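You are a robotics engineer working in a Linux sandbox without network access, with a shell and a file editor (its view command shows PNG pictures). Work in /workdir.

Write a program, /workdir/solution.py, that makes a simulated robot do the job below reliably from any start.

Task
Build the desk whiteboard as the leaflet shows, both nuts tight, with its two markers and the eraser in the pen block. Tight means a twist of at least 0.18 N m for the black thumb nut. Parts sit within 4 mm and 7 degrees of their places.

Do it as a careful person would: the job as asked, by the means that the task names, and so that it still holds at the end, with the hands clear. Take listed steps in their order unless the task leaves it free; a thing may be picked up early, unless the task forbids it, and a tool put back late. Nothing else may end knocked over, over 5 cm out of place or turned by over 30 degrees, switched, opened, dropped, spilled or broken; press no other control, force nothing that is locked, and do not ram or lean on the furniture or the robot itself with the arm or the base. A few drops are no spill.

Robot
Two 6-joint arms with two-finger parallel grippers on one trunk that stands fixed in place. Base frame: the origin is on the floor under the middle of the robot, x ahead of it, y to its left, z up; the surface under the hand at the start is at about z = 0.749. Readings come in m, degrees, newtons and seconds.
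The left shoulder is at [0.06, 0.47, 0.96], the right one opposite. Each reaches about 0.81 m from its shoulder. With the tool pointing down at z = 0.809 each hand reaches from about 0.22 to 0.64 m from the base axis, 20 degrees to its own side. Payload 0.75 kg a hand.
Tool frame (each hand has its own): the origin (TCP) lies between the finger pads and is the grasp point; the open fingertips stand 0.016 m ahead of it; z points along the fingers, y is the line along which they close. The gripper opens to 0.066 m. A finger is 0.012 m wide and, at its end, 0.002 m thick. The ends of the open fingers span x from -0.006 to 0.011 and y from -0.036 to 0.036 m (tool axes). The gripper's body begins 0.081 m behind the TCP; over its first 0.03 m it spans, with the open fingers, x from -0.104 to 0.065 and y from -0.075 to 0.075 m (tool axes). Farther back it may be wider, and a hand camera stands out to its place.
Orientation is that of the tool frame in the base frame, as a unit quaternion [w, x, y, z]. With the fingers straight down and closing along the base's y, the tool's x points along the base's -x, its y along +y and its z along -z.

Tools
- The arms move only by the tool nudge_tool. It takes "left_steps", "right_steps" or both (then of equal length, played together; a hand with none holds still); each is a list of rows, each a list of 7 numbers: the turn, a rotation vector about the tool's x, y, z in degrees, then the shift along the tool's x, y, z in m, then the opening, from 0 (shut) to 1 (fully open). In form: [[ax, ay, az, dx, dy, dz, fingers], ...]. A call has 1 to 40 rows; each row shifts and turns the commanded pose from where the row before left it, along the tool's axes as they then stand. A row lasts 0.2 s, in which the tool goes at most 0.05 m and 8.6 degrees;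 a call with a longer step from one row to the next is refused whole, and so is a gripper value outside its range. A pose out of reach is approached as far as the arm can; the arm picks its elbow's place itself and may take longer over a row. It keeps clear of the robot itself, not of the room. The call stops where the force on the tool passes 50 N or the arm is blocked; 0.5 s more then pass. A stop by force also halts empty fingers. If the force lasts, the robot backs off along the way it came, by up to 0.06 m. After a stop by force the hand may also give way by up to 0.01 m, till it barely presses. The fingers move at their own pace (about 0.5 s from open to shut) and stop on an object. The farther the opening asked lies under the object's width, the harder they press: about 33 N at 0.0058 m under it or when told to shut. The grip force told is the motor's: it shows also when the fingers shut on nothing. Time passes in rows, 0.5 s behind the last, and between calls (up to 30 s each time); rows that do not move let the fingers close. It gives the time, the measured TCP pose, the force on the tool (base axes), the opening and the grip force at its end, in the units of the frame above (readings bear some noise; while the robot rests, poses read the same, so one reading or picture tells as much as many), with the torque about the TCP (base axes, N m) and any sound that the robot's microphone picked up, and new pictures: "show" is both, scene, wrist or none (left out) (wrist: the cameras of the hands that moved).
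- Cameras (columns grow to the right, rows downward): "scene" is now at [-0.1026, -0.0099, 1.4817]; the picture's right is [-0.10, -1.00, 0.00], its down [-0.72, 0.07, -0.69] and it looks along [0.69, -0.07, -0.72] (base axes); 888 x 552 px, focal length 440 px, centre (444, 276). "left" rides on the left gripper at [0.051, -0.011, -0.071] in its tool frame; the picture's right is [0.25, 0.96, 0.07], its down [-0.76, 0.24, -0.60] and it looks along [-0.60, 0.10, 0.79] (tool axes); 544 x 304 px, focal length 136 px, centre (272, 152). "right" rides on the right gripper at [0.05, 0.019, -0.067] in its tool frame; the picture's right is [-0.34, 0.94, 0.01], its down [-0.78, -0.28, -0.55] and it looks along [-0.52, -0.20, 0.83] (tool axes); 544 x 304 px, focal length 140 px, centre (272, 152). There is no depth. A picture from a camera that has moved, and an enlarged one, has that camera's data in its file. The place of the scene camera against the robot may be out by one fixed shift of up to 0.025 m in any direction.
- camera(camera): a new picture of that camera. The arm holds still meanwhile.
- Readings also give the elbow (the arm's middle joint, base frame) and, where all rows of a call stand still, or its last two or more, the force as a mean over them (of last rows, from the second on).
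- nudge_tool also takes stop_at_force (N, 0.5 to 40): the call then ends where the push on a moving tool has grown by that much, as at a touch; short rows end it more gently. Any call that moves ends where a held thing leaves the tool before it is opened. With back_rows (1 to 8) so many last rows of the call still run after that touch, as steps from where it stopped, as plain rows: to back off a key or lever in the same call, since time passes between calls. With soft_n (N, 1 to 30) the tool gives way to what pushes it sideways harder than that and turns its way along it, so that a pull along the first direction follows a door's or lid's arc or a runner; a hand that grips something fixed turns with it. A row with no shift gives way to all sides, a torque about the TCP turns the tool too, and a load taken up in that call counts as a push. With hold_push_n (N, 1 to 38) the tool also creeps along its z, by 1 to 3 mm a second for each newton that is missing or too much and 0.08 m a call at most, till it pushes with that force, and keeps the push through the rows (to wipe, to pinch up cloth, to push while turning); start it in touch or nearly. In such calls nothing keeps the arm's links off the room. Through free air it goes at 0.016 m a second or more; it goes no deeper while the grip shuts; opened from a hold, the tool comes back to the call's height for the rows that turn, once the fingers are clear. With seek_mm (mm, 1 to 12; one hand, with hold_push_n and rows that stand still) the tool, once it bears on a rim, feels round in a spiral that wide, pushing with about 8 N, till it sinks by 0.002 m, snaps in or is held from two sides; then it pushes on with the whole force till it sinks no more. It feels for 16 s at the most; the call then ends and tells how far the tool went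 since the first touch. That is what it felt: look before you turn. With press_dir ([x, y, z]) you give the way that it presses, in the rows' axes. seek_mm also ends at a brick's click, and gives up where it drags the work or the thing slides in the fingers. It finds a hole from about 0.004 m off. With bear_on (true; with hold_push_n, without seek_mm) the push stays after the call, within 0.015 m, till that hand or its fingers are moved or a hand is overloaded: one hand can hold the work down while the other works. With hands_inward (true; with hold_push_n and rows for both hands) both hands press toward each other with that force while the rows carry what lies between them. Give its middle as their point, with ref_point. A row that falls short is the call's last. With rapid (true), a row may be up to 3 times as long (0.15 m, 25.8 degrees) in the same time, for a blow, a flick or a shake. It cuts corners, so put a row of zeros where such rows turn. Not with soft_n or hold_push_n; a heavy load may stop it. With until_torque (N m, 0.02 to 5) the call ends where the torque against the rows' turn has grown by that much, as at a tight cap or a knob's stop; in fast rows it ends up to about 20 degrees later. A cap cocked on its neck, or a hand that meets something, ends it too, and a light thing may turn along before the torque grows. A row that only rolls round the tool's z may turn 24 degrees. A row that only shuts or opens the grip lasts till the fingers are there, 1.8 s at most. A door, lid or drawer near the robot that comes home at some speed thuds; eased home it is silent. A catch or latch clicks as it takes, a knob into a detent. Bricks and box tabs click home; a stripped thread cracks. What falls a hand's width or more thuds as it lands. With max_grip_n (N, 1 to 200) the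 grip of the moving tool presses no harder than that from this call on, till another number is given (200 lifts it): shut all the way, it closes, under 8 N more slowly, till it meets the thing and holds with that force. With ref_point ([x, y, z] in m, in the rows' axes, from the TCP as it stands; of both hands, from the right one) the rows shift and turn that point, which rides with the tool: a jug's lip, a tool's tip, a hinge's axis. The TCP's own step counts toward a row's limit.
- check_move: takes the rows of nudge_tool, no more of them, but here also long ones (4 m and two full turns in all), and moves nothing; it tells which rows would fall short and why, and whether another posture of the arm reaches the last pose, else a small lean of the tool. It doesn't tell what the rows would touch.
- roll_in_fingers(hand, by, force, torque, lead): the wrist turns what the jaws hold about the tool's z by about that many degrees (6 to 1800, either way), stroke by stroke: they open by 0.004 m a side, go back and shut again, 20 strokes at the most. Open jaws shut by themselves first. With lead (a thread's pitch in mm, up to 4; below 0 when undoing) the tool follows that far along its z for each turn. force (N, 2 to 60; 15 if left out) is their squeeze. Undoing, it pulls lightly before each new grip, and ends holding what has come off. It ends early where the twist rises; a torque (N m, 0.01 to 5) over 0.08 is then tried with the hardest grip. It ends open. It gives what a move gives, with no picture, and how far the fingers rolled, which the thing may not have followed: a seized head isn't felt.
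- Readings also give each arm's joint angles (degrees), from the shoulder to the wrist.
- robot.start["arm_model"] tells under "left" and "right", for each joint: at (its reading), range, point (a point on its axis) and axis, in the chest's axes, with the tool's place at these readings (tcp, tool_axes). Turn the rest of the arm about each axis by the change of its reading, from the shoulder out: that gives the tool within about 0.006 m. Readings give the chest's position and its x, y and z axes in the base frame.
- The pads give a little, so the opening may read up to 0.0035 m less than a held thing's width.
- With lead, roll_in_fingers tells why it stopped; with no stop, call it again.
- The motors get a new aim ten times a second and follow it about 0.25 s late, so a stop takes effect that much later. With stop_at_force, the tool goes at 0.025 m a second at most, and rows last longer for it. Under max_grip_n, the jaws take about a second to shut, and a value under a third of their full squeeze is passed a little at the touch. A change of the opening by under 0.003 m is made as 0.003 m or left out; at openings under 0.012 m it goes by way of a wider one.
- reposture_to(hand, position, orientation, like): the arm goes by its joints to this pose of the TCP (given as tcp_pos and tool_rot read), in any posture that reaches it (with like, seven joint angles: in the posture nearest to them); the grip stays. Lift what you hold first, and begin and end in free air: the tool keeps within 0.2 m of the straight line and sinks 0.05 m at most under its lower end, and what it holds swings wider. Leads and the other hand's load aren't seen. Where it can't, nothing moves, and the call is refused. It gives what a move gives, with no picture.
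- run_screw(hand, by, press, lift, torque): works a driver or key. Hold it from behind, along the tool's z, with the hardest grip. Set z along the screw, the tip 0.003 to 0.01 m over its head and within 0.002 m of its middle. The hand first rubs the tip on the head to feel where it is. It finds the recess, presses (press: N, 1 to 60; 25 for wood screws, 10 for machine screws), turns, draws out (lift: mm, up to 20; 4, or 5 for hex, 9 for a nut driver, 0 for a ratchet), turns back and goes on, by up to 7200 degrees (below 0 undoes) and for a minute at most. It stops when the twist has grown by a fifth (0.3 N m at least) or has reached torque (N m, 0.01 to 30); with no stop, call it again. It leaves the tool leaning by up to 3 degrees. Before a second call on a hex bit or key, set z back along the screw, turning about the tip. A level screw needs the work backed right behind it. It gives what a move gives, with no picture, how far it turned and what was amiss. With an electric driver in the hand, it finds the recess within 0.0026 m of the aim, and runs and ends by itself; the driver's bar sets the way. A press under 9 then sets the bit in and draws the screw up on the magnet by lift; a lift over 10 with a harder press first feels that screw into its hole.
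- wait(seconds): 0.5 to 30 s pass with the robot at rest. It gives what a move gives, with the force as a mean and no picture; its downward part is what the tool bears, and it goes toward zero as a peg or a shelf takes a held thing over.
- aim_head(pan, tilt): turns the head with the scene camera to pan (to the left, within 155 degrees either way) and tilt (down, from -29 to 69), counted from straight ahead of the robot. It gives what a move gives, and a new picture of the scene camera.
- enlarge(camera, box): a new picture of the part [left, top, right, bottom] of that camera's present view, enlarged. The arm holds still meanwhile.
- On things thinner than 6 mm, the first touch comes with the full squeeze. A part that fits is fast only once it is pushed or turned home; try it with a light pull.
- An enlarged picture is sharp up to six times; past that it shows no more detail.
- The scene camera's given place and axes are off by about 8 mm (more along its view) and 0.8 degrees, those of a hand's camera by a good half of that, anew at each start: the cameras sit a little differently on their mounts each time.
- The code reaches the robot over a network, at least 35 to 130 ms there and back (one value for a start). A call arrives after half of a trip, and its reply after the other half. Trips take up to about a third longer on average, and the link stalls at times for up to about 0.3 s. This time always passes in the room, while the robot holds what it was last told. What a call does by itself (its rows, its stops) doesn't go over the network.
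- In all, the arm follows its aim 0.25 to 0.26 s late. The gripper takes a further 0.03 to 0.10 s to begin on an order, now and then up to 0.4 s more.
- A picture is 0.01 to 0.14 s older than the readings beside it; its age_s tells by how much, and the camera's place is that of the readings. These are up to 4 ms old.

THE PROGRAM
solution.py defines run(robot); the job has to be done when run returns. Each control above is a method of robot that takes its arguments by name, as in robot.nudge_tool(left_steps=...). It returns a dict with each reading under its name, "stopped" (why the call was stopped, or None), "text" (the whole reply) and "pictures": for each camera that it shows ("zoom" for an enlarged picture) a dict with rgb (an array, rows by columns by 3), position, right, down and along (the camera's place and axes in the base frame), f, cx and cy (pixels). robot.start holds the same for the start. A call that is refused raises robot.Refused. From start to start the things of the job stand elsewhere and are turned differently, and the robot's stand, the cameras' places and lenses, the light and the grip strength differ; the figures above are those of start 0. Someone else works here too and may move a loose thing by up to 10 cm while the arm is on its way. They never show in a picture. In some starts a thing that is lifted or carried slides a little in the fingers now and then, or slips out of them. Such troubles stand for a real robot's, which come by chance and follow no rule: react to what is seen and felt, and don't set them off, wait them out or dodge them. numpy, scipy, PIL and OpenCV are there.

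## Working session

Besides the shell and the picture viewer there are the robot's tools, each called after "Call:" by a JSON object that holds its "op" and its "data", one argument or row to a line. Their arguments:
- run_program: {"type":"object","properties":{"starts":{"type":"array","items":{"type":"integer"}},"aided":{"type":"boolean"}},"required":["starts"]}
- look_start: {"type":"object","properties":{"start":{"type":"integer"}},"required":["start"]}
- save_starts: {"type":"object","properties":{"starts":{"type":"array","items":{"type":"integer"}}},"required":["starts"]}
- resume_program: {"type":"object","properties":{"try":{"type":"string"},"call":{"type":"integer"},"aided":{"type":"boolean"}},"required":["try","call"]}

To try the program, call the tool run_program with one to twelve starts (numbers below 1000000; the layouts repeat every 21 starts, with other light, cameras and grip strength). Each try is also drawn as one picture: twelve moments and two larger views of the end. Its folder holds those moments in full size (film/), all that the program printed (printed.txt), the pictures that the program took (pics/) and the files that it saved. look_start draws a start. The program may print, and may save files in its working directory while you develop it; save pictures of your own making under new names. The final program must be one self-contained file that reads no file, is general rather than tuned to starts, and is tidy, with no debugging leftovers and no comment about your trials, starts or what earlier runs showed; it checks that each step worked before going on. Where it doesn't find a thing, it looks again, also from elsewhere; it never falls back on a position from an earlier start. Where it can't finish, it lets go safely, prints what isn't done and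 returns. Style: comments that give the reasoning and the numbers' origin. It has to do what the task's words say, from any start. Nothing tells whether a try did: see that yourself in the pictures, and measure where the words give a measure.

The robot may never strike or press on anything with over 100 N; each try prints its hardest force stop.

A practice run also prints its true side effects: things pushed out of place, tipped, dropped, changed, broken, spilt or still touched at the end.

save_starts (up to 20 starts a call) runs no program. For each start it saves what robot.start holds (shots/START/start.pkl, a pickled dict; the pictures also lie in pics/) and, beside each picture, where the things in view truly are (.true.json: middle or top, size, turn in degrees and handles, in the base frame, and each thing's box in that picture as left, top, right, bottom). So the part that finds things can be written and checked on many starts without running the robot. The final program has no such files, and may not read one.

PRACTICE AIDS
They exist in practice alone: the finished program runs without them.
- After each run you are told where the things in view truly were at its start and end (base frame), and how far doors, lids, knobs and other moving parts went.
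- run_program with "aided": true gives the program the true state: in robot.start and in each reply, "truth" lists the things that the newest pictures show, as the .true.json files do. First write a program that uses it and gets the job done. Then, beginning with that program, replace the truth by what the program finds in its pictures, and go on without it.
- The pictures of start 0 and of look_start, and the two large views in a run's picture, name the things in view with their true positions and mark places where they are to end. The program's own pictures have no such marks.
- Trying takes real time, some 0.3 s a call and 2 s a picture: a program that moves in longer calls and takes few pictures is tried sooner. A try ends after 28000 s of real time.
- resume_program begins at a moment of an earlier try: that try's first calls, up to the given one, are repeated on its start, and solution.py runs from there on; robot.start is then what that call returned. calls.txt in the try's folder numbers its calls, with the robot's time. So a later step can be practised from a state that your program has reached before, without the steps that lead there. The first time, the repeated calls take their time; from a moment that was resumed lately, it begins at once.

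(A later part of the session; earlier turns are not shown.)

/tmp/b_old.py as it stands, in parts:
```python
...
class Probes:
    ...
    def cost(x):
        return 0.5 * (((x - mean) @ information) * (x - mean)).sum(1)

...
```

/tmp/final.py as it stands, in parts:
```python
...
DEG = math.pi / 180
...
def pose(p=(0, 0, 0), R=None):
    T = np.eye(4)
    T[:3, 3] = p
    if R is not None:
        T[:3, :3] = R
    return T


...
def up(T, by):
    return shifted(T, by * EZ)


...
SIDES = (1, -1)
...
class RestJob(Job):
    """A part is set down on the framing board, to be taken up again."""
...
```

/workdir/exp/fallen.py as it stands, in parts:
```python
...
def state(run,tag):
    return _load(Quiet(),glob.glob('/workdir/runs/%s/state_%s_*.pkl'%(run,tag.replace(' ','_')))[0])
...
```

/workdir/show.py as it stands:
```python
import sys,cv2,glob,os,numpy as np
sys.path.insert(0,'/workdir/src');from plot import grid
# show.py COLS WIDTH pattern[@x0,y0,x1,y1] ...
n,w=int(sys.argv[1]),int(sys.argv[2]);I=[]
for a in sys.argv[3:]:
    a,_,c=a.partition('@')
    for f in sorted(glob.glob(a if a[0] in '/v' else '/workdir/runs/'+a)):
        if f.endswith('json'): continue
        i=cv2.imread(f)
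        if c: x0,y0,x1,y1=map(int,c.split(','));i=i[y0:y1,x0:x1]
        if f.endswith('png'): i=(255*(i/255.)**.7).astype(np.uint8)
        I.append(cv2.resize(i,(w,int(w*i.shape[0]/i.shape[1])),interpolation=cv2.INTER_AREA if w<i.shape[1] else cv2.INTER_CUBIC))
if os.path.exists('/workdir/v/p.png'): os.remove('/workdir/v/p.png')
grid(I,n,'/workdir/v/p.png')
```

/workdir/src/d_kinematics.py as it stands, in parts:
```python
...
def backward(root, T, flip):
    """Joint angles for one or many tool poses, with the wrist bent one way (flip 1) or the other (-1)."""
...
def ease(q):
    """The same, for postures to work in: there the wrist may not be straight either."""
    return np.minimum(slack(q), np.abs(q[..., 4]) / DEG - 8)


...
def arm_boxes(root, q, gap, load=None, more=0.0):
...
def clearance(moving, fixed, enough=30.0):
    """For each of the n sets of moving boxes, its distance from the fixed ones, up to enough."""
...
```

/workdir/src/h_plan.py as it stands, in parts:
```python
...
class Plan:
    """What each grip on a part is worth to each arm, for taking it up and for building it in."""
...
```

```bash
cd /workdir; cat > exp/r2.py <<'EOF'
import sys
_n=__name__;__name__='x'
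exec(open('/workdir/exp/fallen.py').read())
b=state('038_start133','block');cell=b.cell
part=[p for p in cell.parts if p.name=='eraser'][0]
print(cell.scale,np.round(part.T,2),np.round(cell.board.T[:3,3]))
plan=Plan(cell,RestJob(cell,part,[cell.board],pose((-150,0,0))))
g=plan.grips;arm=cell.arms[1]
T=part.T@g.T[0]
for w in np.unique(g.width):
  for flip in SIDES:
    q=backward(arm.base,T,flip);e=ease(q)
    for k in np.flatnonzero((g.width==w)&(e>-5)&g.deep&(T[:,2,2]<-.2)&(g.cost<2.6)&(g.cost!=0.81)):
        c=clearance(arm_boxes(arm.base,q[k:k+1],min(w+9,66)),plan.fixed)[0]
        print('w%.0f'%w,flip,'cost',plan.cost[k],'z',np.round(T[k,:3,2],2),'ease %.0f'%e[k],'room %.1f'%c,np.rint(q[k]/DEG), 'up ease %.0f'%ease(backward(arm.base,up(T[k],30),flip)))
EOF
OMP_NUM_THREADS=1 python3 exp/r2.py 2>&1 | sed 's/np.float64//g' | cut -c1-200; cat src/d_kinematics.py | grep -v '#DEV'
```

```text
0.9529780731171507 [[   0.61   -0.77    0.19  691.92]
 [   0.78    0.62    0.01 -184.28]
 [  -0.12    0.14    0.98  747.36]
 [   0.      0.      0.      1.  ]] [571.  25. 750.]
w57 1 cost 2.5 z [ 0.54  0.75 -0.37] ease 4 room -21.5 [  14.   66.   61.  102.   38. -114.] up ease 9
w57 1 cost 2.5 z [ 0.54  0.75 -0.37] ease 4 room -53.8 [ 14.  66.  62. 102.  38.  65.] up ease 8
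w57 1 cost 2.5 z [ 0.43  0.67 -0.6 ] ease 5 room -1.1 [ 15.  65.  52.  64.  37. -77.] up ease 9
w57 1 cost 2.5 z [ 0.43  0.67 -0.6 ] ease 5 room -17.6 [ 15.  65.  53.  65.  36. 101.] up ease 9
w57 1 cost 2.5 z [ 0.3   0.55 -0.78] ease -3 room 13.8 [ 17.  73.  27.  32.  55. -45.] up ease 0
w57 1 cost 2.5 z [ 0.3   0.55 -0.78] ease -1 room 13.2 [ 17.  71.  31.  33.  53. 133.] up ease 2
w57 -1 cost 2.5 z [ 0.54  0.75 -0.37] ease 4 room -21.5 [ 14.  66.  61. -78. -38.  66.] up ease 9
w57 -1 cost 2.5 z [ 0.54  0.75 -0.37] ease 4 room -53.8 [  14.   66.   62.  -78.  -38. -115.] up ease 8
w57 -1 cost 2.5 z [ 0.43  0.67 -0.6 ] ease 5 room -1.1 [  15.   65.   52. -116.  -37.  103.] up ease 9
w57 -1 cost 2.5 z [ 0.43  0.67 -0.6 ] ease 5 room -17.6 [  15.   65.   53. -115.  -36.  -79.] up ease 9
w57 -1 cost 2.5 z [ 0.3   0.55 -0.78] ease -3 room 13.8 [  17.   73.   27. -148.  -55.  135.] up ease 0
w57 -1 cost 2.5 z [ 0.3   0.55 -0.78] ease -1 room 13.2 [  17.   71.   31. -147.  -53.  -47.] up ease 2


# ----------------------------------------------------------------------------
# The arms: waist, shoulder, elbow and a wrist whose three axes meet. Lengths
# and ranges are those of robot.start["arm_model"].
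# ----------------------------------------------------------------------------
UPPER, FORE, WRIST, CRANK = 305.85, 300.0, 199.7, 11.227 * DEG
LOW = np.array([-175, -104, 2, -175, -105, -175]) * DEG
HIGH = np.array([175, 70, 178, 175, 126, 175]) * DEG
LEVER = np.array([700, 700, 500, 200, 260, 150.0])     # mm that the hand and its load move per radian


def about(axis, angles):
    c, s = np.cos(angles), np.sin(angles)
    R = np.zeros(c.shape + (3, 3))
    i, j = (axis + 1) % 3, (axis + 2) % 3
    R[..., axis, axis] = 1
    R[..., i, i] = R[..., j, j] = c
    R[..., j, i], R[..., i, j] = s, -s
    return R


def links(root, q):
    """Poses of upper arm, forearm, its rolling end, wrist and tool, for one or many postures."""
    waist = root[:3, :3] @ about(2, q[..., 0])
    upper = waist @ about(1, q[..., 1])
    fore = waist @ about(1, q[..., 1] + q[..., 2])
    rolled = fore @ about(2, q[..., 3])
    bent = rolled @ about(1, q[..., 4])
    elbow = root[:3, 3] + upper @ (UPPER * ry(CRANK)[:, 2])
    wrist = elbow + FORE * fore[..., 2]
    return [poses(root[:3, 3], upper), poses(elbow, fore), poses(wrist, rolled), poses(wrist, bent),
            poses(wrist + WRIST * bent[..., 2], bent @ about(2, q[..., 5]))]


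def forward(root, q):
    return links(root, q)[-1]


def joint_twists(root, q):
    """Column j: the tool's twist per radian of joint j."""
    upper, fore, rolled, bent, tool = links(root, q)
    axes = np.array([root[:3, 2], upper[:3, 1], fore[:3, 1], rolled[:3, 2], bent[:3, 1], tool[:3, 2]])
    points = np.array([T[:3, 3] for T in (upper, upper, fore, rolled, bent, tool)])
    return np.vstack([np.cross(axes, tool[:3, 3] - points).T, axes.T])


def backward(root, T, flip):
    """Joint angles for one or many tool poses, with the wrist bent one way (flip 1) or the other (-1)."""
    T = inverse(root) @ T
    w = T[..., :3, 3] - WRIST * T[..., :3, 2]
    cosine = np.clip(((w * w).sum(-1) - UPPER ** 2 - FORE ** 2) / (2 * UPPER * FORE), -1, 1)
    elbow = np.arccos(cosine)
    lean = np.arctan2(np.hypot(w[..., 0], w[..., 1]), w[..., 2])
    lean -= np.arctan2(FORE * np.sin(elbow), UPPER + FORE * cosine)
    waist = np.arctan2(w[..., 1], w[..., 0])
    M = np.swapaxes(about(2, waist) @ about(1, lean + elbow), -1, -2) @ T[..., :3, :3]
    return np.stack([waist, lean - CRANK, elbow + CRANK, np.arctan2(flip * M[..., 1, 2], flip * M[..., 0, 2]),
                     flip * np.arccos(np.clip(M[..., 2, 2], -1, 1)),
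                     np.arctan2(flip * M[..., 2, 1], -flip * M[..., 2, 0])], -1)


def reach(q):
    """How far the wrist is out from the waist's axis."""
    return UPPER * np.sin(q[..., 1] + CRANK) + FORE * np.sin(q[..., 1] + q[..., 2])


def slack(q):
    """Degrees to spare before a joint's end, a straight elbow or a wrist over the waist."""
    spare = np.minimum(q - LOW, HIGH - q).min(-1) / DEG
    return np.minimum(spare, np.minimum((q[..., 2] - CRANK) / DEG - 10, (reach(q) - 90) / 5))


def ease(q):
    """The same, for postures to work in: there the wrist may not be straight either."""
    return np.minimum(slack(q), np.abs(q[..., 4]) / DEG - 8)


# ----------------------------------------------------------------------------
# Room. Everything is a set of boxes (middles, axes, half sizes).
# ----------------------------------------------------------------------------
def spans(*rows):
    """Boxes (middle, half sizes) from rows of x0, x1, y0, y1, z0, z1."""
    low, high = np.array(rows, float)[:, ::2], np.array(rows, float)[:, 1::2]
    return np.hstack([(low + high) / 2, np.abs(high - low) / 2])


def grown(hulls, by):
    return hulls + np.array([0, 0, 0, by, by, by])


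# The gripper, measured from pictures and checked against the figures of the task.
PALM = spans((-21, 21, -77, 77, -100, -73), (-37, 31, -30, 30, -140, -84), (-115, -37, -25, 25, -140, -94),
             (38, 68, -32, 32, -94, -62), (18, 42, -22, 22, -105, -78))
FINGER = np.array([(-6, 10, 0, 4.5, 8, 16), (-10, 12, 0.5, 10, -4, 8), (-16, 16, 2, 18.5, -22, -4),
                   (-20, 19, 4, 24, -36, -22), (-27, 27, 5, 27, -75, -36)])
PAD = np.array([2.5, 0, 12])       # the fingers taper: they pinch with this patch at their tips
ARM_HULLS = [spans((-35, 80, -40, 40, -20, 330)), spans((-35, 35, -40, 40, -30, 200)),
             spans((-32, 32, -60, 60, -100, 25)), spans((-32, 32, -32, 32, 0, 65))]
# The fingers recede behind their tips, but that hollow is no room: the tips sweep it on the way in and out.
SWEPT = np.vstack([FINGER[[0, 2, 3, 4]], (-10, 12, 0, 10, -75, 8)])
FINGERS = {side: spans(*SWEPT * (1, 1, side, side, 1, 1)) for side in SIDES}


def fingers(gap):
    return np.vstack([spans(*FINGER * (1, 1, side, side, 1, 1)) + [0, side * gap / 2, 0, 0, 0, 0] for side in SIDES])


def placed(T, hulls):
    R = np.broadcast_to(T[..., None, :3, :3], T.shape[:-2] + (len(hulls), 3, 3))
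    return T[..., None, :3, 3] + hulls[:, :3] @ np.swapaxes(T[..., :3, :3], -1, -2), R, hulls[:, 3:]


def joined(sets):
    return tuple(np.concatenate([s[k] for s in sets], axis) for k, axis in enumerate((-2, -3, -2)))


def boxes_of(bodies):
    return joined([placed(b.T, b.shape.hulls) for b in bodies])


def sight_lines(eye, points, half):
    """Boxes along the lines of sight to these points, from 30 to 500 mm before each."""
    along = unit(eye - points)
    across = unit(np.cross(along, EY))
    return points + 265 * along, np.stack([across, np.cross(along, across), along], -1), 0 * points + (half, half, 235)


def hand_boxes(tool, gap, more=0.0):
    # The far parts of the hand and arm are known less well than the fingertips, so they count as bigger.
    half = np.asarray(gap)[..., None] / 2 * tool[..., :3, 1]
    return joined([placed(shifted(tool, side * half), grown(FINGERS[side], more)) for side in SIDES]
                  + [placed(tool, grown(PALM, 2 + more))])


def arm_boxes(root, q, gap, load=None, more=0.0):
    *frames, tool = links(root, q)
    sets = [placed(T, grown(hulls, 8 + more)) for T, hulls in zip(frames[1:], ARM_HULLS[1:])]
    sets.append(hand_boxes(tool, gap, more))
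    if load:
        sets.append(placed(tool @ load.local, load.shape.hulls))
    return joined(sets)


def box_gaps(a, b):
    """Distances of pairs of boxes along the axis that parts them best (below 0: they overlap)."""
    (ca, Ra, ha), (cb, Rb, hb) = a, b
    R = np.swapaxes(Ra, 1, 2) @ Rb
    t = np.einsum("nji,nj->ni", Ra, cb - ca)
    A = np.abs(R)
    gap = np.full(len(t), -np.inf)
    for faces in (np.abs(t) - ha - np.einsum("nik,nk->ni", A, hb),
                  np.abs(np.einsum("nik,ni->nk", R, t)) - hb - np.einsum("nik,ni->nk", A, ha)):
        gap = np.maximum(gap, np.linalg.norm(np.maximum(faces, 0), axis=1) + np.minimum(faces.max(1), 0))
    i, j = [1, 2, 0], [2, 0, 1]
    edges = (np.abs(t[:, j, None] * R[:, i] - t[:, i, None] * R[:, j]) - ha[:, i, None] * A[:, j]
             - ha[:, j, None] * A[:, i] - hb[:, None, i] * A[:, :, j] - hb[:, None, j] * A[:, :, i])
    sine = np.sqrt(np.maximum(1 - R * R, 1e-9))
    return np.maximum(gap, np.where(sine > 0.02, edges / sine, -np.inf).max((1, 2)))


def clearance(moving, fixed, enough=30.0):
    """For each of the n sets of moving boxes, its distance from the fixed ones, up to enough."""
    middles, axes, halves = moving
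    middles, axes = middles.reshape(-1, len(halves), 3), axes.reshape(-1, len(halves), 3, 3)
    radius = np.linalg.norm(halves, axis=1)
    result = np.full(len(middles), float(enough))
    turn = fixed[1].transpose(1, 0, 2).reshape(3, -1).astype(np.float32)
    origin = np.einsum("mji,mj->mi", fixed[1], fixed[0]).astype(np.float32)
    for first in range(0, len(middles), 100):
        chunk = middles[first:first + 100].astype(np.float32)
        out = np.abs((chunk @ turn).reshape(chunk.shape[:2] + (-1, 3)) - origin) - fixed[2].astype(np.float32)
        np.maximum(out, 0, out=out)
        n, k, m = np.nonzero(np.einsum("nkmi,nkmi->nkm", out, out) < ((radius + enough) ** 2)[:, None])
        n += first
        if len(n):
            np.minimum.at(result, n, box_gaps((middles[n, k], axes[n, k], halves[k]), [part[m] for part in fixed]))
    return result


def own_room(q, load=None):
    """Distance of the gripper's body and its load from the arm's own forearm and upper arm."""
    upper, fore, rolled, _, tool = links(np.eye(4), q)
    room = 30.0
    for frame, hulls in ((upper, ARM_HULLS[0]), (fore, ARM_HULLS[1]), (rolled, grown(ARM_HULLS[2], -12))):
        T = inverse(frame) @ tool
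        sets = [placed(T, PALM[[0, 2, 3]])] + ([placed(T @ load.local, grown(load.shape.hulls, 8))] if load else [])
        room = np.minimum(room, clearance(joined(sets), placed(np.eye(4), hulls)))
    return room


def surroundings(scale):
    """Keep-out boxes in the foot's frame: desk, leaning leaflet, desk things behind and left, cabinet."""
    return spans((-600, 900, -900, 1200, -200, -BOARD * scale), (135, 500, -150, 360, -10, 25),
                 (150, 500, -150, 360, 0, 70), (175, 500, -150, 360, 0, 140), (215, 500, -150, 360, 0, 280),
                 (260, 600, -900, 1200, 0, 170), (-300, 600, 440, 1200, -10, 30), (-250, 600, -1200, -510, -10, 130),
                 (470, 600, -1200, 1200, 0, 900))


# The robot's own deck, the turrets of the arms and the mast of the head (base frame).
TRUNK = spans((-300, 182, -650, 650, 740, 838), (-40, 150, 385, 555, 830, 990), (-40, 150, -555, -385, 830, 990),
              (-300, 0, -120, 120, 830, 1600))


def route(start, goal, free, exits, tries=250):
    """Joint-space corners from start to goal, or None.

    free(a, b) tells whether a straight leg is clear; exits(q) suggests first steps away from an end."""
    if free(start, goal):
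        return [start, goal]
    trees = [([start], [0]), ([goal], [0])]

    def nearest(tree, q):
        return int(np.argmin((((np.array(tree[0]) - q) * LEVER) ** 2).sum(1)))

    def branch(tree, k):
        return [tree[0][k]] + (branch(tree, tree[1][k]) if k else [])

    first = [exits(start), exits(goal)]
    for n in range(tries):
        this, other = trees[n % 2], trees[1 - n % 2]
        # The clutter is on the desk, so aim mostly at postures with the shoulder drawn back and up.
        aim = start + RANDOM.uniform(-0.1, 1.1) * (goal - start)
        aim += RANDOM.normal(size=6) * np.array([15, 10, 15, 25, 20, 25]) * DEG * (0.5 + n / 100)
        aim[1] -= RANDOM.uniform(0, 45) * DEG
        k = nearest(this, np.clip(aim, LOW + 0.1, HIGH - 0.1))
        step = np.clip(aim, LOW + 0.1, HIGH - 0.1) - this[0][k]
        q = this[0][k] + step * min(1, RANDOM.uniform(60, 400) / norm(step * LEVER))
        if n // 2 < len(first[n % 2]):
            q = first[n % 2][n // 2]
            k = nearest(this, q)
        if ease(q) < 3 or not free(this[0][k], q):
            continue
        this[0].append(q)
        this[1].append(k)
        j = nearest(other, q)
        if free(q, other[0][j]):
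            path = branch(this, len(this[0]) - 1)[::-1] + branch(other, j)
            path = path[::-1] if n % 2 else path
            short = [0]
            while short[-1] < len(path) - 1:
                short.append(next(k for k in range(len(path) - 1, short[-1], -1)
                                  if k == short[-1] + 1 or free(path[short[-1]], path[k])))
            return [path[k] for k in short]
    return None
```

```bash
cd /workdir; cat src/g_finding.py
```

```text
# ----------------------------------------------------------------------------
# Finding things. Every way in which a part can lie on the desk is tried at
# every spot of its colour; the edges in the picture then pick among these.
# ----------------------------------------------------------------------------
# Ranges of log(red / green), log(blue / green) and log(green), less those of the framing board in the
# same picture, which takes out the light and the camera's cast. They reach 3.5 standard deviations each way.
COLOURS = {"post": (0.03, 0.23, -0.32, 0.12, -3, 0.5), "rail": (0, 0.14, 0.03, 0.2, -1.4, -0.25),
           "cork": (0.2, 0.6, -0.8, -0.07, -1.6, 0), "panel": (0.015, 0.16, -0.09, 0.12, -0.6, 0.8),
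           "bar": (0.02, 0.15, 0, 0.13, -0.8, 0.4), "sign": (0.05, 0.52, -4, -0.52, -1.2, 0.7),
           "block": (-3, -0.4, -0.22, 0.45, -1.4, 0.45), "eraser": (-3, -0.35, -1.5, 0, -1.2, 0.5),
           "nut": (-0.02, 0.17, -0.04, 0.22, -3, -0.62), "blue marker": (-1.2, 0.3, 0.5, 2, -1.8, -0.3),
           "red marker": (0.65, 2.5, -1.6, 0.9, -2.2, -0.6)}
STANDING, LYING, UPSIDE_DOWN, ON_END = np.eye(3), ry(90 * DEG), ry(math.pi), rx(90 * DEG)
# The faces that a part may rest on, each with the turn (degrees) after which it looks the same again.
RESTS = {post_shape: [(STANDING, 90), (LYING, 360)], rail_shape: [(STANDING, 180)],
         cork_shape: [(STANDING, 180), (LYING, 180)], panel_shape: [(STANDING, 180), (LYING, 180)],
         bar_shape: [(STANDING, 180), (LYING, 180)], sign_shape: [(STANDING, 180), (LYING, 360)],
         nut_shape: [(STANDING, 1), (LYING, 360)], block_shape: [(STANDING, 180), (LYING, 360)],
         marker_shape: [(STANDING, 1), (LYING, 360)], eraser_shape: [(STANDING, 180), (LYING, 360), (ON_END, 360)]}
# Turns that hardly change a part's outline: a close look at groove, holes, pegs, collar or felt tells them apart.
LOOKALIKES = {post_shape: [rz(k * 90 * DEG) for k in (1, 2, 3)], rail_shape: [LYING], sign_shape: [UPSIDE_DOWN],
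              nut_shape: [UPSIDE_DOWN], block_shape: [rz(math.pi), UPSIDE_DOWN, rx(math.pi)],
              eraser_shape: [LYING, UPSIDE_DOWN, LYING.T]}
DESK = (-300, 170, -480, 480)      # where parts may lie (x0, x1, y0, y1): 10 cm round the board, or to the desk's edge


def plain_post_shape(shape):
    """A post without its groove, whose many lines would fit any long edge."""
    shape.box(0, 0, 0, POST_BODY, 18, 18)
    shape.rod(0, 0, POST_BODY, POST_LENGTH, 3, rings=())


def tones(rgb):
    red, green, blue = np.moveaxis(np.log(rgb + 8), -1, 0)
    return np.stack([red - green, blue - green, green], -1)


def hull_corners(T, hull):
    return apply(T, hull[:3] + hull[3:] * np.array(list(itertools.product(SIDES, repeat=3))))


def core(part):
    """The box of a part that has its colour: its body, or a marker's cap."""
    return part.shape.hulls[int(part.recipe is marker_shape)]


def turn_per_mm(hull):
    """The turns about a box's axes that move its corners by 1 mm."""
    return np.minimum(1 / np.hypot(hull[[4, 5, 3]], hull[[5, 3, 4]]), 0.06)


class Clues:
    """The colours and edges in a picture, outside of the things that are known already."""

    BINS = 12
    SIDES = unit(np.array([v for v in itertools.product((-3, -1, 1, 3), repeat=3) if np.abs(v).sum() < 6]))

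    def __init__(self, cell, picture, known):
        self.picture, eye = picture, picture.camera.T[:3, 3]
        spots = cell.spot(*np.mgrid[-210:100:15, -370:380:15, 1:2].reshape(3, -1))
        spots = spots[picture.shows(spots) & unhidden(eye, spots, known)]
        if len(spots) > 25:
            picture.camera.cast = np.median(tones(picture.sample(picture.project(spots)[0])), axis=0)
        self.tones = tones(cv2.blur(picture.smooth, (3, 3))) - picture.camera.cast
        self.covered = np.pad(np.zeros(picture.size[::-1] - 2, np.uint8), 1, constant_values=2)
        for body in known:
            for hull in body.shape.hulls[body in (cell.board, cell.foot):]:      # parts may lie on their plates
                uv, depth = picture.project(hull_corners(body.T, grown(hull, 0.7)))
                if depth.min() > 10:
                    cv2.fillConvexPoly(self.covered, cv2.convexHull(np.rint(uv).astype(np.int32)), 1 + (body is not cell.board))
        self.distances = None

    def edge_distances(self):
        """For each direction of an edge, how far every pixel is from one."""
        if self.distances is None:
            image = cv2.GaussianBlur(self.picture.smooth, (0, 0), 0.8)
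            dx, dy = (cv2.Sobel(image, cv2.CV_32F, *order) for order in ((1, 0), (0, 1)))
            limit = 8 * (3.5 + 2.5 * self.picture.grain)
            found = cv2.Canny((8 * dx).astype(np.int16), (8 * dy).astype(np.int16), limit, 2 * limit, L2gradient=True)
            v, u = np.nonzero(found & (self.covered < 2))
            slope = np.angle(-((dx[v, u] + 1j * dy[v, u]) ** 2).sum(1)) / (2 * math.pi) * self.BINS
            self.distances = np.zeros((self.BINS,) + found.shape, np.float32)
            for k in range(self.BINS):
                near = np.abs((slope - k + self.BINS / 2) % self.BINS - self.BINS / 2) < 0.95
                plain = np.ones_like(found)
                plain[v[near], u[near]] = 0
                self.distances[k] = cv2.distanceTransform(plain, cv2.DIST_L2, 3)
        return self.distances

    def pixels(self, q):
        lens, depth = self.picture, np.maximum(q[2], 1)
        u, v = (np.clip(float(lens.f) * q[k] / depth + float(lens.centre[k] + 0.5), 0, lens.size[k] - 1).astype(np.int32)
                for k in (0, 1))
        return v * int(lens.size[0]) + u

    def in_camera(self, T, points, shift=1):
        C = (inverse(self.picture.camera.T) @ T)[:, :3].astype(np.float32)
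        return C.transpose(1, 0, 2) @ np.column_stack([points, np.full(len(points), shift)]).T.astype(np.float32)

    def colour_map(self, part):
        """1 where a pixel has the part's colour, -1 where it has another, 0 where something known is in the way."""
        limits = np.array(COLOURS[part.name], float)
        match = cv2.inRange(self.tones, limits[::2], limits[1::2])
        match = cv2.morphologyEx(cv2.medianBlur(match, 3), cv2.MORPH_CLOSE, np.ones((7, 7), np.uint8))
        return np.where(self.covered, 0, np.where(match, 1, -1)).astype(np.int8).ravel()

    def colour(self, colours, T, points):
        return colours[self.pixels(self.in_camera(T, points))].mean(1)

    def edges(self, T, pieces, shown, blur):
        """For each pose, how much more often than by chance these edge pieces have an edge within about blur mm."""
        q, d = self.in_camera(T, pieces[:, :3]), self.in_camera(T, pieces[:, 3:6], 0)
        across = np.array([d[i] * q[j] - d[j] * q[i] for i, j in ((1, 2), (2, 0), (0, 1))])
        q += across * (pieces[:, 7].astype(np.float32) / np.sqrt((across * across).sum(0) + 1e-6))
        k = (np.arctan2(-across[0], across[1]) * (self.BINS / math.pi) + (self.BINS + 0.5)).astype(np.int32) % self.BINS
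        pixels = self.pixels(q)
        off = self.edge_distances().reshape(self.BINS, -1)[k, pixels] / (float(blur * self.picture.f) / np.maximum(q[2], 1) + 0.5)
        side = (np.einsum("nji,nj->ni", T[:, :3, :3], self.picture.camera.T[:3, 3] - T[:, :3, 3]) @ self.SIDES.T).argmax(1)
        return ((1 / (1 + off ** 2) ** 2 - 0.25) * (shown[side] & (self.covered.ravel()[pixels] < 2))).mean(1)

    def resting_poses(self, cell, part, colours, area, R, period):
        """Poses on a grid over the area, fine enough for no edge to be more than about 2 mm off."""
        hull, found = core(part), []
        xy = np.mgrid[area[0]:area[1]:3.0, area[2]:area[3]:3.0].reshape(2, -1).T
        on_plate, on_board = ((np.abs(xy - b.shape.hulls[0, :2] / cell.scale) < b.shape.hulls[0, 3:5] / cell.scale).all(1)
                              for b in (cell.foot, cell.board))
        middles = cell.spot(*xy.T, PLATE * on_plate + BOARD * (on_board - 1.0))
        middles += EZ * ((hull[:3] - part.shape.corners) @ R[2]).max()
        middles = middles[colours[self.pixels(self.in_camera(np.eye(4)[None], middles))[0]] >= 0]
        ends = hull[:3] + np.outer((-0.8, -0.3, 0.3, 0.8), hull[3:] * (np.arange(3) == hull[3:].argmax()))
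        for yaw in np.arange(0, period * DEG, 4 / np.linalg.norm((R * hull[3:])[:2])):
            T = poses(middles - rz(yaw) @ R @ hull[:3], np.broadcast_to(rz(yaw) @ R, (len(middles), 3, 3)))
            found.append(T[self.colour(colours, T, ends) > 0.2].astype(np.float32))
        return np.vstack(found)

    def candidates(self, cell, part, area):
        """For each face that the part may rest on, level or leaning: the few poses that the picture favours most."""
        hull, colours = core(part), self.colour_map(part)
        pieces = made(plain_post_shape, cell.scale).pieces if part.recipe is post_shape else part.shape.pieces
        taken = joined([boxes_of([b for b in cell.resting() if b is not cell.board]),
                        placed(cell.board.T, surroundings(cell.scale)[1:5])])
        inside = hull[:3] + hull[3:] * RANDOM.uniform(-0.8, 0.8, (24, 3))
        odds = 1 / np.sqrt(pieces[:, 14])
        pieces = pieces[RANDOM.choice(len(pieces), 200, p=odds / odds.sum())]
        shown = np.array([~part.shape.hides(1e4 * side, pieces[:, :3], -0.06) for side in self.SIDES]) | (pieces[:, 7] != 0)
        for R, period in RESTS[part.recipe]:
            T = self.resting_poses(cell, part, colours, area, R, period)
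            globals().get("COUNTS", []).append(len(T))  #DEV
            if not len(T):
                continue
            for few, keep in ((30, 10000), (120, 1500)):
                score = [self.edges(T[k:k + 2000], pieces[:few], shown[:, :few], 3.5) for k in range(0, len(T), 2000)]
                T = T[np.argsort(-np.concatenate(score))[:keep]]
            T = T[clearance(placed(T, hull[None]), taken, 1) > -5]
            for leaning in (0, 1) if len(T) else ():
                T = self.apart(T.astype(float), part, 3, 24)
                steps = np.r_[1, 1, 0, turn_per_mm(hull) * np.maximum(np.abs(R[2]), 1.5 * leaning)]
                for blur in (4, 4, 3, 3, 3, 2, 2, 1.5, 1.5)[4 - 4 * leaning:]:
                    move = RANDOM.normal(size=(16, len(T), 6)) * steps * 0.45 * blur * (RANDOM.random((16, len(T), 6)) < 0.6)
                    move[0] = 0
                    turn = Rotation.from_rotvec(move[..., 3:].reshape(-1, 3)).as_matrix().reshape(16, -1, 3, 3)
                    tried = shifted(T @ poses(hull[:3] - turn @ hull[:3], turn), move[..., :3]).reshape(-1, 4, 4)
                    score = self.edges(tried, pieces, shown, blur) + 0.1 * self.colour(colours, tried, inside)
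                    T = tried.reshape(16, -1, 4, 4)[score.reshape(16, -1).argmax(0), range(len(T))]
                T = T[np.argsort(-score.reshape(16, -1).max(0))]
                yield R is not STANDING, leaning, self.apart(T, part, 5, 4)

    @staticmethod
    def apart(T, part, by, count):
        spots, kept = T[:, :3, :3] @ part.shape.corners.T + T[:, :3, 3:], []
        left = np.arange(len(T))
        while len(left) and len(kept) < count:
            kept.append(left[0])
            left = left[np.linalg.norm(spots[left] - spots[left[0]], axis=1).max(1) > by]
        return T[kept]


def come_to_rest(cell, part, eye):
    """One picture leaves the distance open: slide the part along the line of sight till something bears it."""
    floors = cell.scale * spans((-200, -105, 335, 365, 0, 4), (-195, -181, -210, -130, 0, 5))      # of the holders
    bearers = placed(cell.board.T, np.vstack([surroundings(cell.scale)[0], cell.board.shape.hulls[[0, 5, 6]],
                                              cell.foot.shape.hulls[0], floors]))
    T = shifted(np.tile(part.T, (200, 1, 1)), np.linspace(-30, 30, 200)[:, None] * unit(part.middle - eye))
    free = np.flatnonzero(clearance(placed(T, part.shape.hulls), bearers, 2) > -0.15)
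    if len(free):
        part.T = T[free[-1]]


def depth_doubt(body, eye, mm):
    """Covariance of a shift along the line of sight."""
    sight = np.r_[mm * unit(body.middle - eye.T[:3, 3]), 0, 0, 0]
    return np.outer(sight, sight)


def best_pose(part, guesses, pictures, others, prior, tries=4):
    """Fit the part from each of the guesses, and leave it at the best; prior(part) is the doubt of a guess."""
    results = []
    for T in guesses:
        part.T = T
        fit = Fit(pictures, [part], others, {part: prior(part)}, tries=tries, rounds=2 + (tries > 4), spacing=5)
        merit = fit.merit(chance=0.45)
        # Most parts stand as they will in the end, so any other attitude has to fit clearly better.
        results.append((merit - 0.6 * math.sqrt(abs(merit)) * (part.T[2, 2] < 0.6), fit, part.T))
    globals().get("MERITS", []).append([(round(r[0], 1), round(r[1].support()[0], 2)) for r in results])  #DEV
    merit, fit, part.T = max(results, key=lambda result: result[0])
    return merit, fit


def lying_doubt(part, mm, leaning=1):
    """Covariance of a part whose corners may be so many mm off."""
    turns = mm * turn_per_mm(core(part)) / DEG * np.maximum(np.abs(part.T[2, :3]), leaning)
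    return doubt_about(part, part.T @ pose(core(part)[:3]), spread(mm, turns))


def lookalikes(part, T):
    turns = [STANDING] + LOOKALIKES.get(part.recipe, [])
    return [T @ turned_about(np.eye(4), part.shape.middle if part.recipe is eraser_shape else core(part)[:3] * EZ, R)
            for R in turns]


def search(cell, part, picture, area):
    """Put the part where the picture most likely shows it in that area; tells whether it does show there."""
    part.found = False
    known, eye = cell.occluders(), picture.camera.T[:3, 3]
    best = 0, 0, part.T, True
    for fallen, leaning, guesses in Clues(cell, picture, known).candidates(cell, part, area):
        guesses = [T for guess in guesses for T in lookalikes(part, guess)]
        best_pose(part, guesses, [picture], known, lambda p: lying_doubt(p, 1.5, leaning))
        merit, fit = best_pose(part, lookalikes(part, part.T), [picture], known, lambda p: lying_doubt(p, 2.5, leaning), 8)
        come_to_rest(cell, part, eye)
        merit *= 1 - 0.2 * leaning       # the freedom to lean would improve any fit a little
        best = max(best, (merit, fit.least_support(part), part.T, bool(leaning)), key=lambda found: found[0])
        if fit.support()[0] > 0.72 and merit > 6:
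            break
    merit, support, part.T, part.sways = best
    part.found = merit > (8 if part.recipe is post_shape else 2.2) and support > 0.42
    cell.robot.say("  search", part.name, "m %.1f s %.2f" % (merit, support), part.found, "lean" * part.sways, np.rint(apply(inverse(cell.board.T), part.middle) / cell.scale), "up", part.T[:3, 2])  #DEV
    globals()["LAST"] = best  #DEV
    return part.found


def colour_share(cell, part, T, picture):
    """How much of the part, if it had this pose, would show in its colour."""
    hull, limits = core(part), np.array(COLOURS[part.name])
    points = apply(T, hull[:3] + hull[3:] * RANDOM.uniform(-0.75, 0.75, (300, 3)))
    seen = picture.shows(points) & unhidden(picture.camera.T[:3, 3], points, [b for b in cell.things() if b is not part])
    found = tones(picture.sample(picture.project(points)[0])) - picture.camera.cast
    return (((found > limits[::2] - 0.02) & (found < limits[1::2] + 0.02)).all(1) & seen).sum() / max(seen.sum(), 1)


def evident(cell, part, fit):
    """Whether a fit has found the part itself: print, grain and shadows have edges as well, but not its colour."""
    cell.robot.say("    evident %.2f %.2f colour %.2f" % (fit.support(part)[0], fit.least_support(part), colour_share(cell, part, part.T, fit.probes[0].picture) if fit.probes else -1))  #DEV
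    return (fit.support(part)[0] > (0.52 if fit.least_support(part) > 0.45 else 0.72)
            and (part.recipe is post_shape or colour_share(cell, part, part.T, fit.probes[0].picture) > 0.5))


def area_about(cell, part, by):
    x, y, _ = apply(inverse(cell.board.T), part.middle) / cell.scale
    return x - by, x + by, y - by, y + by


def foot_guesses(picture, most):
    """Where the foot may lie, turned by at most so many degrees: it is the one dark oblong on the desk."""
    grid = np.moveaxis(np.mgrid[200:900:4, -560:560:4, 775:776], 0, -1)[:, :, 0]
    shade = tones(picture.sample(picture.project(grid)[0]))[..., 2]
    yaws, contrast = np.arange(-most, most + 1, 2) * DEG, []
    in_reach = picture.shows(grid, 60) & (np.abs(grid - grid.mean((0, 1)))[..., :2] < (260, 390)).all(-1)
    for yaw in yaws:
        xy = np.moveaxis(np.mgrid[-180:181:4, -180:181:4], 0, -1) @ rz(yaw)[:2, :2]
        out = np.concatenate([xy, -xy], -1) - (66, 146, 66, 146)
        masks = [out.max(-1) < -6] + [(out[..., k] > 0) & (out.max(-1) < 18) for k in range(4)]
        inside, *rims = (cv2.filter2D(shade, -1, mask / mask.sum()) for mask in masks)
        contrast.append((np.min(rims, axis=0) + np.mean(rims, axis=0) / 2 - 1.5 * inside) * in_reach)
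    contrast = np.array(contrast)
    for _ in range(4):
        k, i, j = best_of(-contrast)
        contrast[max(k - 6, 0):k + 7, max(i - 8, 0):i + 8, max(j - 8, 0):j + 8] = 0
        yield grid[i, j, :2], rz(yaws[k])


def follow_foot(cell, picture=None):
    """The foot only lies on the board: a few newtons slide it, and a knock may swing it far round."""
    def support(mm, degrees, tries):
        return Fit([picture], [foot], cell.occluders(), {foot: sliding(mm, degrees)}, tries=tries, spacing=6).support()[0]

    foot, before = cell.foot, cell.foot.T
    picture = picture or cell.snap(cell.eye, around(corners(foot), 10))
    found = [(support(3, 1.2, 12), foot.T)]
    if found[0][0] < 0.5:
        foot.T = before
        picture = cell.snap(cell.eye, around(corners(foot), 130))
        for xy, R in [(before[:2, 3], before[:3, :3]), *foot_guesses(picture, 60)]:
            foot.T = pose((*xy, before[2, 3]), R)
            support(12, 4, 30)
            found.append((support(3, 1.2, 12) - 0.05, foot.T))
    best, foot.T = max(found, key=lambda option: option[0])
    cell.robot.say("    foot", tw(before, foot.T)[[0, 1, 5]], tw(cell.board.T, foot.T)[[0, 1, 5]], *("%.2f" % f[0] for f in found))  #DEV
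    if best < 0.35:
        foot.T = before
        raise Setback("the foot is not to be made out")


def find_board(cell):
    """Find the foot; the board's own edges then place the scene camera against it."""
    picture, told, fixtures = cell.snap(cell.eye), cell.eye.T, [cell.foot, cell.board]
    for xy, R in foot_guesses(picture, 30):
        cell.board.T = pose((*xy, 749 + BOARD), R)
        cell.eye.T = told
        for seen, share in (([cell.foot], 1), ([cell.foot], 0.5), (fixtures, 0.4), (fixtures, 0.2)):
            # Turning the camera about the foot keeps the foot, which is placed already, where it is in the picture.
            doubt = doubt_about(cell.eye, cell.foot.T, spread(7, [1.5, 1.5, 3.5])) + depth_doubt(cell.foot, cell.eye, 35)
            fit = Fit([picture], seen, fixtures, {cell.eye: share ** 2 * doubt}, tries=30, spacing=4)
        cell.robot.say("  board", xy, fit.support())  #DEV
        if fit.support()[0] > 0.5:
            cell.board.found = True
            return
    raise Setback("the framing board with the foot is not to be seen")


def panorama(cell):
    """The whole desk, put together from six enlarged pictures."""
    lens = cell.eye.lens
    wide, high = (lens.size // 3).tolist()
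    top = int(np.clip(lens.project(cell.spot(-40, 0, 20))[0][1] - high, 0, high))
    tiles = [[cell.robot.enlarge(camera="scene", box=[u, v, u + wide, v + high])["pictures"]["zoom"]
              for u in (0, wide, 2 * wide)] for v in (top, top + high)]
    return Picture({**tiles[0][0], "rgb": np.vstack([np.hstack([t["rgb"] for t in row]) for row in tiles])}, cell.eye)


def look_over(cell, picture):
    """See that the loose parts still lie where they did, and look for those that don't."""
    loose, known = [p for p in cell.parts if p.parent is cell.board], cell.occluders()
    for part in loose:
        if part.found:
            before = part.local
            fit = Fit([picture], [part], known, {part: lying_doubt(part, 0.6)}, tries=3, rounds=2, spacing=5)
            part.local = before
            if fit.least_support(part) < 0.36 and fit.support()[1] > 15:
                part.lose()
                cell.robot.say("  gone", part.name, "%.2f %d" % fit.support(), "%.2f" % fit.least_support(part))  #DEV
    for part in loose:
        if not part.found:
            # Posts mirror the desk and have no colour of their own: far from their last place, much passes for one.
            last = part.local
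            search(cell, part, picture, area_about(cell, part, 190) if part.recipe is post_shape else DESK)
            if not part.found or part.is_mirage():
                part.found, part.local = False, last


def look_again(cell):
    picture = panorama(cell)
    cell.follow_board(picture)
    follow_foot(cell, picture)
    look_over(cell, picture)


def first_look(cell):
    find_board(cell)
    picture, fixtures = panorama(cell), cell.things()
    Fit([picture], fixtures, fixtures, {cell.eye: doubt_about(cell.eye, cell.foot.T, spread(2, 0.5))}, spacing=6)
    cell.parts = [Part(name, recipe, cell.scale, cell.board) for name, recipe in KIT]
    for part in cell.parts:
        part.T = pose(cell.spot(0, 350, 0))       # the search for the posts begins round their holders
    for _ in range(2):
        look_over(cell, picture)
    for part in cell.parts:
        if part.recipe is post_shape and not part.found:
            part.haunts = [pose(cell.spot(x, 350, 0)) for x in (40, -40)]
    cell.robot.fitlog("first", Fit([picture], cell.things(), cell.things(), {}, tries=1), [picture], big=True)  #DEV


def look_at(cell, points, part=None):
    """Bring a hand's camera close to these points, on another side than the scene camera and out of its way."""
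    middle, eye, options = points.mean(0), cell.eye.T[:3, 3], []
    rays, others = sight_lines(eye, points[:8], 12), [b for b in cell.resting() if b is not part]
    for arm in cell.arms:
        q = cell.viewpoints(arm, middle, (110, 210), 32, 1200)
        q = q[np.argsort(np.abs(q - arm.planned).max(1))[:30]]
        places = (forward(arm.base, q) @ arm.camera.local)[:, :3, 3]
        for posture, place, room in zip(q, places, clearance(arm_boxes(arm.base, q, OPEN), rays)):
            cost = (4 * (1 - unhidden(place, points, others).mean()) + 1.5 * (room < 0) + norm(place - middle) / 100
                    + 2 * (unit(place - middle) @ unit(eye - middle)) ** 2 + 0.5 * np.abs(posture - arm.planned).max())
            options.append((cost + max(38 - posture[2] / DEG, 0) / 10, arm, posture))
    if not options:
        raise Setback("no hand's camera gets near enough")
    _, arm, posture = min(options, key=lambda option: option[0])
    cell.park(arm.twin)
    arm.opening = OPEN
    cell.go(arm, posture)
    cell.robot.tag = "look"  #DEV
    cell.survey({}, [(arm.camera, None)])
    return arm


def inspect(cell, part):
    """Measure a loose part from two sides, which also shows the way round that it lies."""
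    arm = look_at(cell, corners(part), part)
    views = [(cell.eye, around(corners(part), 10)), (arm.camera, around(corners(part), 22), 3)]
    size = part.shape.high - part.shape.low
    if part.recipe in (post_shape, rail_shape):
        ends = apply(part.T, part.shape.middle + np.outer(SIDES, (size / 2 - 15) * (size == size.max())))
        end = ends[0] if part.recipe is post_shape else min(ends, key=lambda end: norm(end - arm.camera.T[:3, 3]))
        views.append((arm.camera, around(end, 25), 4))
    pictures, others = cell.still_pictures(views), cell.occluders()

    def fitted(guesses):
        merit, fit = best_pose(part, guesses, pictures, others, lambda p: lying_doubt(p, 2) + depth_doubt(p, cell.eye, 5), 8)
        cell.robot.fitlog("inspect " + part.name, fit, pictures, "%s least %.3f hand %.3f %s" % ([int(m[0]) for m in MERITS[-1]], fit.least_support(part), fit.support(part, arm.camera)[0], tw(before, part.T)))  #DEV
        # From so near even a nut shows a dozen edge pieces more than chance would; a dark corner shows two or three.
        return min(fit.least_support(part), fit.support(part, arm.camera)[0]) * (merit > 5)

    before, leaning = part.T, part.sways
    support = fitted(lookalikes(part, before))
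    if leaning or support < 0.55:
        guesses, area = [part.T], area_about(cell, part, 40)
        for picture in pictures[:2]:
            if search(cell, part, picture, area):
                guesses += lookalikes(part, part.T)
        support = fitted(guesses)
    if support < 0.44:
        part.T = before
        part.mirages.append(part.middle)
        part.lose()
        raise Setback(f"the {part.name} is not where it was seen")
    part.found, part.haunts = True, []


def seek(cell, part, views):
    """Look for a part with the hands' cameras, first where the scene camera can't see."""
    spots = cell.spot(*np.mgrid[DESK[0] + 50:DESK[1] - 30:20, DESK[2] + 40:DESK[3] - 30:20, 8:9].reshape(3, -1))
    spots = spots[clearance(placed(poses(spots, np.tile(STANDING, (len(spots), 1, 1))), np.zeros((1, 6))),
                            cell.obstacles()) > 5]
    worth = 1.0 + 30 * ~unhidden(cell.eye.T[:3, 3], spots, cell.resting() + [cell.DECK])
    for spot in part.mirages:
        worth += 200 * (np.linalg.norm((spots - spot)[:, :2], axis=1) < 40)
    close = np.linalg.norm(spots[:, None] - spots, axis=2) < 70
    for _ in range(views):
        near = close[np.argmax(close @ worth)]
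        targets = spots[RANDOM.choice(len(spots), 16, p=near * worth / (near @ worth))]
        worth[near] *= 0.3
        try:
            arm = look_at(cell, targets)
            picture = cell.snap(arm.camera, around(targets, np.ptp(part.shape.corners, axis=0).max() / 2), 3)
            shown = picture.shows(spots, 25) & unhidden(arm.camera.T[:3, 3], spots, cell.occluders())
            if search(cell, part, picture, DESK) and not part.is_mirage():
                inspect(cell, part)
                break
            part.found, worth[shown] = False, 0.01 * worth[shown]
        except Stopped:
            raise
        except Setback:
            continue
    for arm in cell.arms:
        cell.park(arm)
```

```bash
cd /workdir; ls runs/038_start125/fit | awk '$0>"0540"' | grep -i 'inspect' | head -30 | tr '\n' ' '; python3 show.py 3 1300 '038_start125/fit/0568*inspect*' '038_start125/fit/0582*inspect*' '038_start125/fit/0613*inspect*'
```

```text
0550_inspect_panel.jpg 0568_inspect_panel.jpg 0582_inspect_panel.jpg 0599_inspect_panel.jpg 0613_inspect_panel.jpg 0636_inspect_panel.jpg 0663_inspect_panel.jpg 0670_inspect_panel.jpg 0685_inspect_panel.jpg 0701_inspect_panel.jpg 0716_inspect_panel.jpg 0732_inspect_panel.jpg 0747_inspect_panel.jpg 0764_inspect_panel.jpg 0780_inspect_panel.jpg 0795_inspect_panel.jpg 0810_inspect_panel.jpg 
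```

View /workdir/v/p.png

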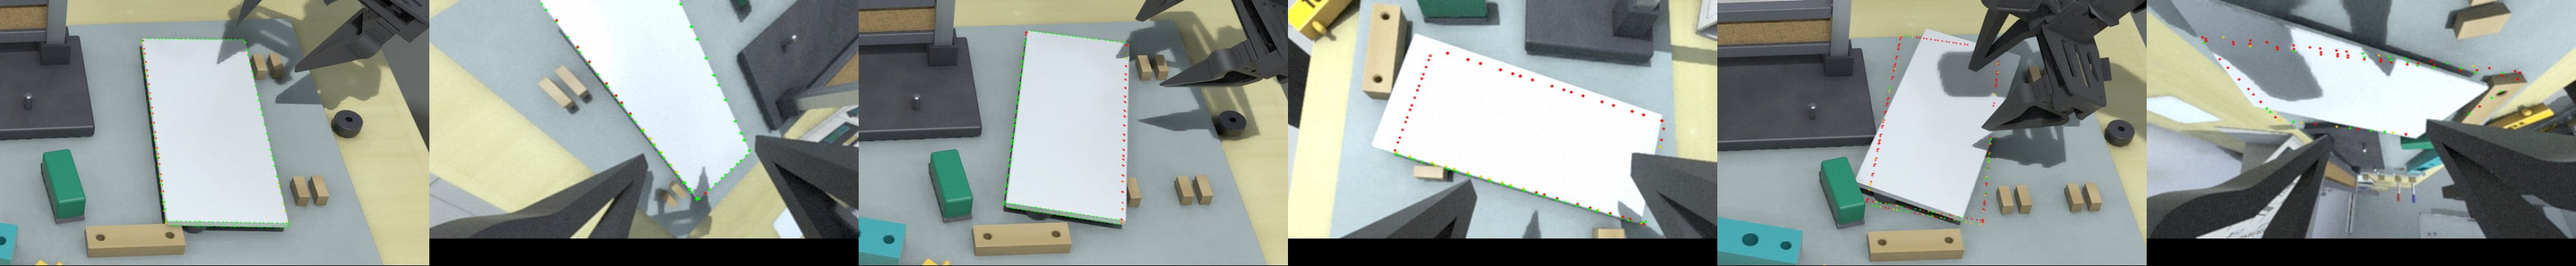

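```bash
cd /workdir; grep -n "def panel_shape" -A8 src/c_kit.py; grep -n "def board_shape" -A28 src/c_kit.py; grep -n "^[A-Z_, ]* = " src/c_kit.py; grep -n "class Part" -A26 src/c_kit.py
```

```text
71:def panel_shape(shape):
72-    shape.slat([(3, SPAN / 2)], PANEL, 0.95)
73-    shape.solid(0, 0, 0, PANEL, 6, SPAN, 1.2)
74-
75-
76-def bar_shape(shape):
77-    shape.box(0, 0, 0, BAR, 20, 272)
78-    for y, side, z in itertools.product((30, STUD_Y), SIDES, (0, BAR)):
79-        shape.ring(0, side * y, z, 4.5)
28:def board_shape(shape):
29-    shape.box(-60, 0, -BOARD, 0, 320, 760, 1.7)
30-    for x in (40, -40):                                 # holders of the posts
31-        shape.box(x, 350, 0, 26, 31.3, 31.3)
32-        shape.opening(x, 350, 26, 22, 22)
33-    for x in (-120, -185):                              # holders of the markers
34-        shape.box(x, 350, 0, 28, 30, 30)
35-        shape.ring(x, 350, 28, 7.9)
36-    for x in (10, -130):                                # bearers under the rails and the bar
37-        shape.box(x, 240, 0, 10, 9.6, 140)
38-    for x, y, side in itertools.product((20, -140), (-270, -335), SIDES):
39-        shape.box(x, y + side * 8.5, 0, 13.5, 24, 10)   # slots of the cork and the panel
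40-    shape.box(-188, -170, 0, 14, 23.5, 83.5)            # holder of the sign
41-
42-
43-def post_shape(shape):
44-    # The groove faces -y. It is 7 wide and opens to 10.8 at the top.
45-    def section(half):
46-        return [(9, -9), (9, 9), (-9, 9), (-9, -9), (-half, -9), (-half, -3), (half, -3), (half, -9)]
47-
48-    shape.outline(section(5.4), POST_BODY)
49-    shape.outline(section(3.5), 0)
50-    for x, y in section(3.5):
51-        shape.edge((x, y, 0), (x, y, POST_BODY - 2))
52-    shape.solid(0, 3, 0, POST_BODY, 18, 12)
53-    for side in SIDES:
54-        shape.solid(side * 6.25, -6, 0, POST_BODY - 1, 5.5, 6)
55-    shape.rod(0, STUD_Y - POST_Y, POST_BODY, POST_LENGTH - 1.2, 2.9, rings=(0,))
56-    shape.ring(0, STUD_Y - POST_Y, POST_LENGTH, 2)
10:PLATE, SOCKET_TOP, FRAME_X, POST_Y, STUD_Y = 16.0, 42.0, 35.0, 120.0, 123.0
11:POST_BODY, POST_LENGTH, SPAN = 195.0, 218.8, 232.4
12:RAIL, CORK, PANEL, BAR = 14.0, 35.0, 105.0, 12.0
13:PIN_X, PIN_Y, PIN_TOP = -36.0, 88.0, 34.0
14:BLOCK, PEG, BOARD = 28.0, 10.0, 9.0
15:HOLE_YS, POCKET_Y = (56.0, 16.0), -39.3
16:POST_TOP = PLATE + POST_BODY
17:SIDES = (1, -1)
140:KIT = [("block", block_shape), ("blue marker", marker_shape), ("red marker", marker_shape), ("cork", cork_shape),
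122:class Part(Body):
123-    def __init__(self, name, recipe, scale, parent=None):
124-        super().__init__(name, made(recipe, scale), None, parent)
125-        self.recipe, self.found = recipe, False
126-        self.sways = False      # it leans or has play, and so is no landmark
127-        self.bad_grips = []     # tool poses at which the fingers did not get it
128-        self.mirages = []       # where the scene camera seemed to show it, and a close look did not
129-        self.haunts = []        # where it was lost from sight: the arms keep clear till it is surely elsewhere
130-
131-    def is_mirage(self):
132-        return any(norm(self.middle - spot) < 12 for spot in self.mirages)
133-
134-    def lose(self):
135-        self.found = False
136-        self.haunts.append(self.T)
137-
138-
139-# The loose parts, the easiest to find first: what is known can't be taken for anything else.
140-KIT = [("block", block_shape), ("blue marker", marker_shape), ("red marker", marker_shape), ("cork", cork_shape),
141-       ("panel", panel_shape), ("eraser", eraser_shape), ("sign", sign_shape), ("bar", bar_shape),
142-       ("rail", rail_shape), ("rail", rail_shape), ("post", post_shape), ("post", post_shape),
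143-       ("nut", nut_shape), ("nut", nut_shape)]
```

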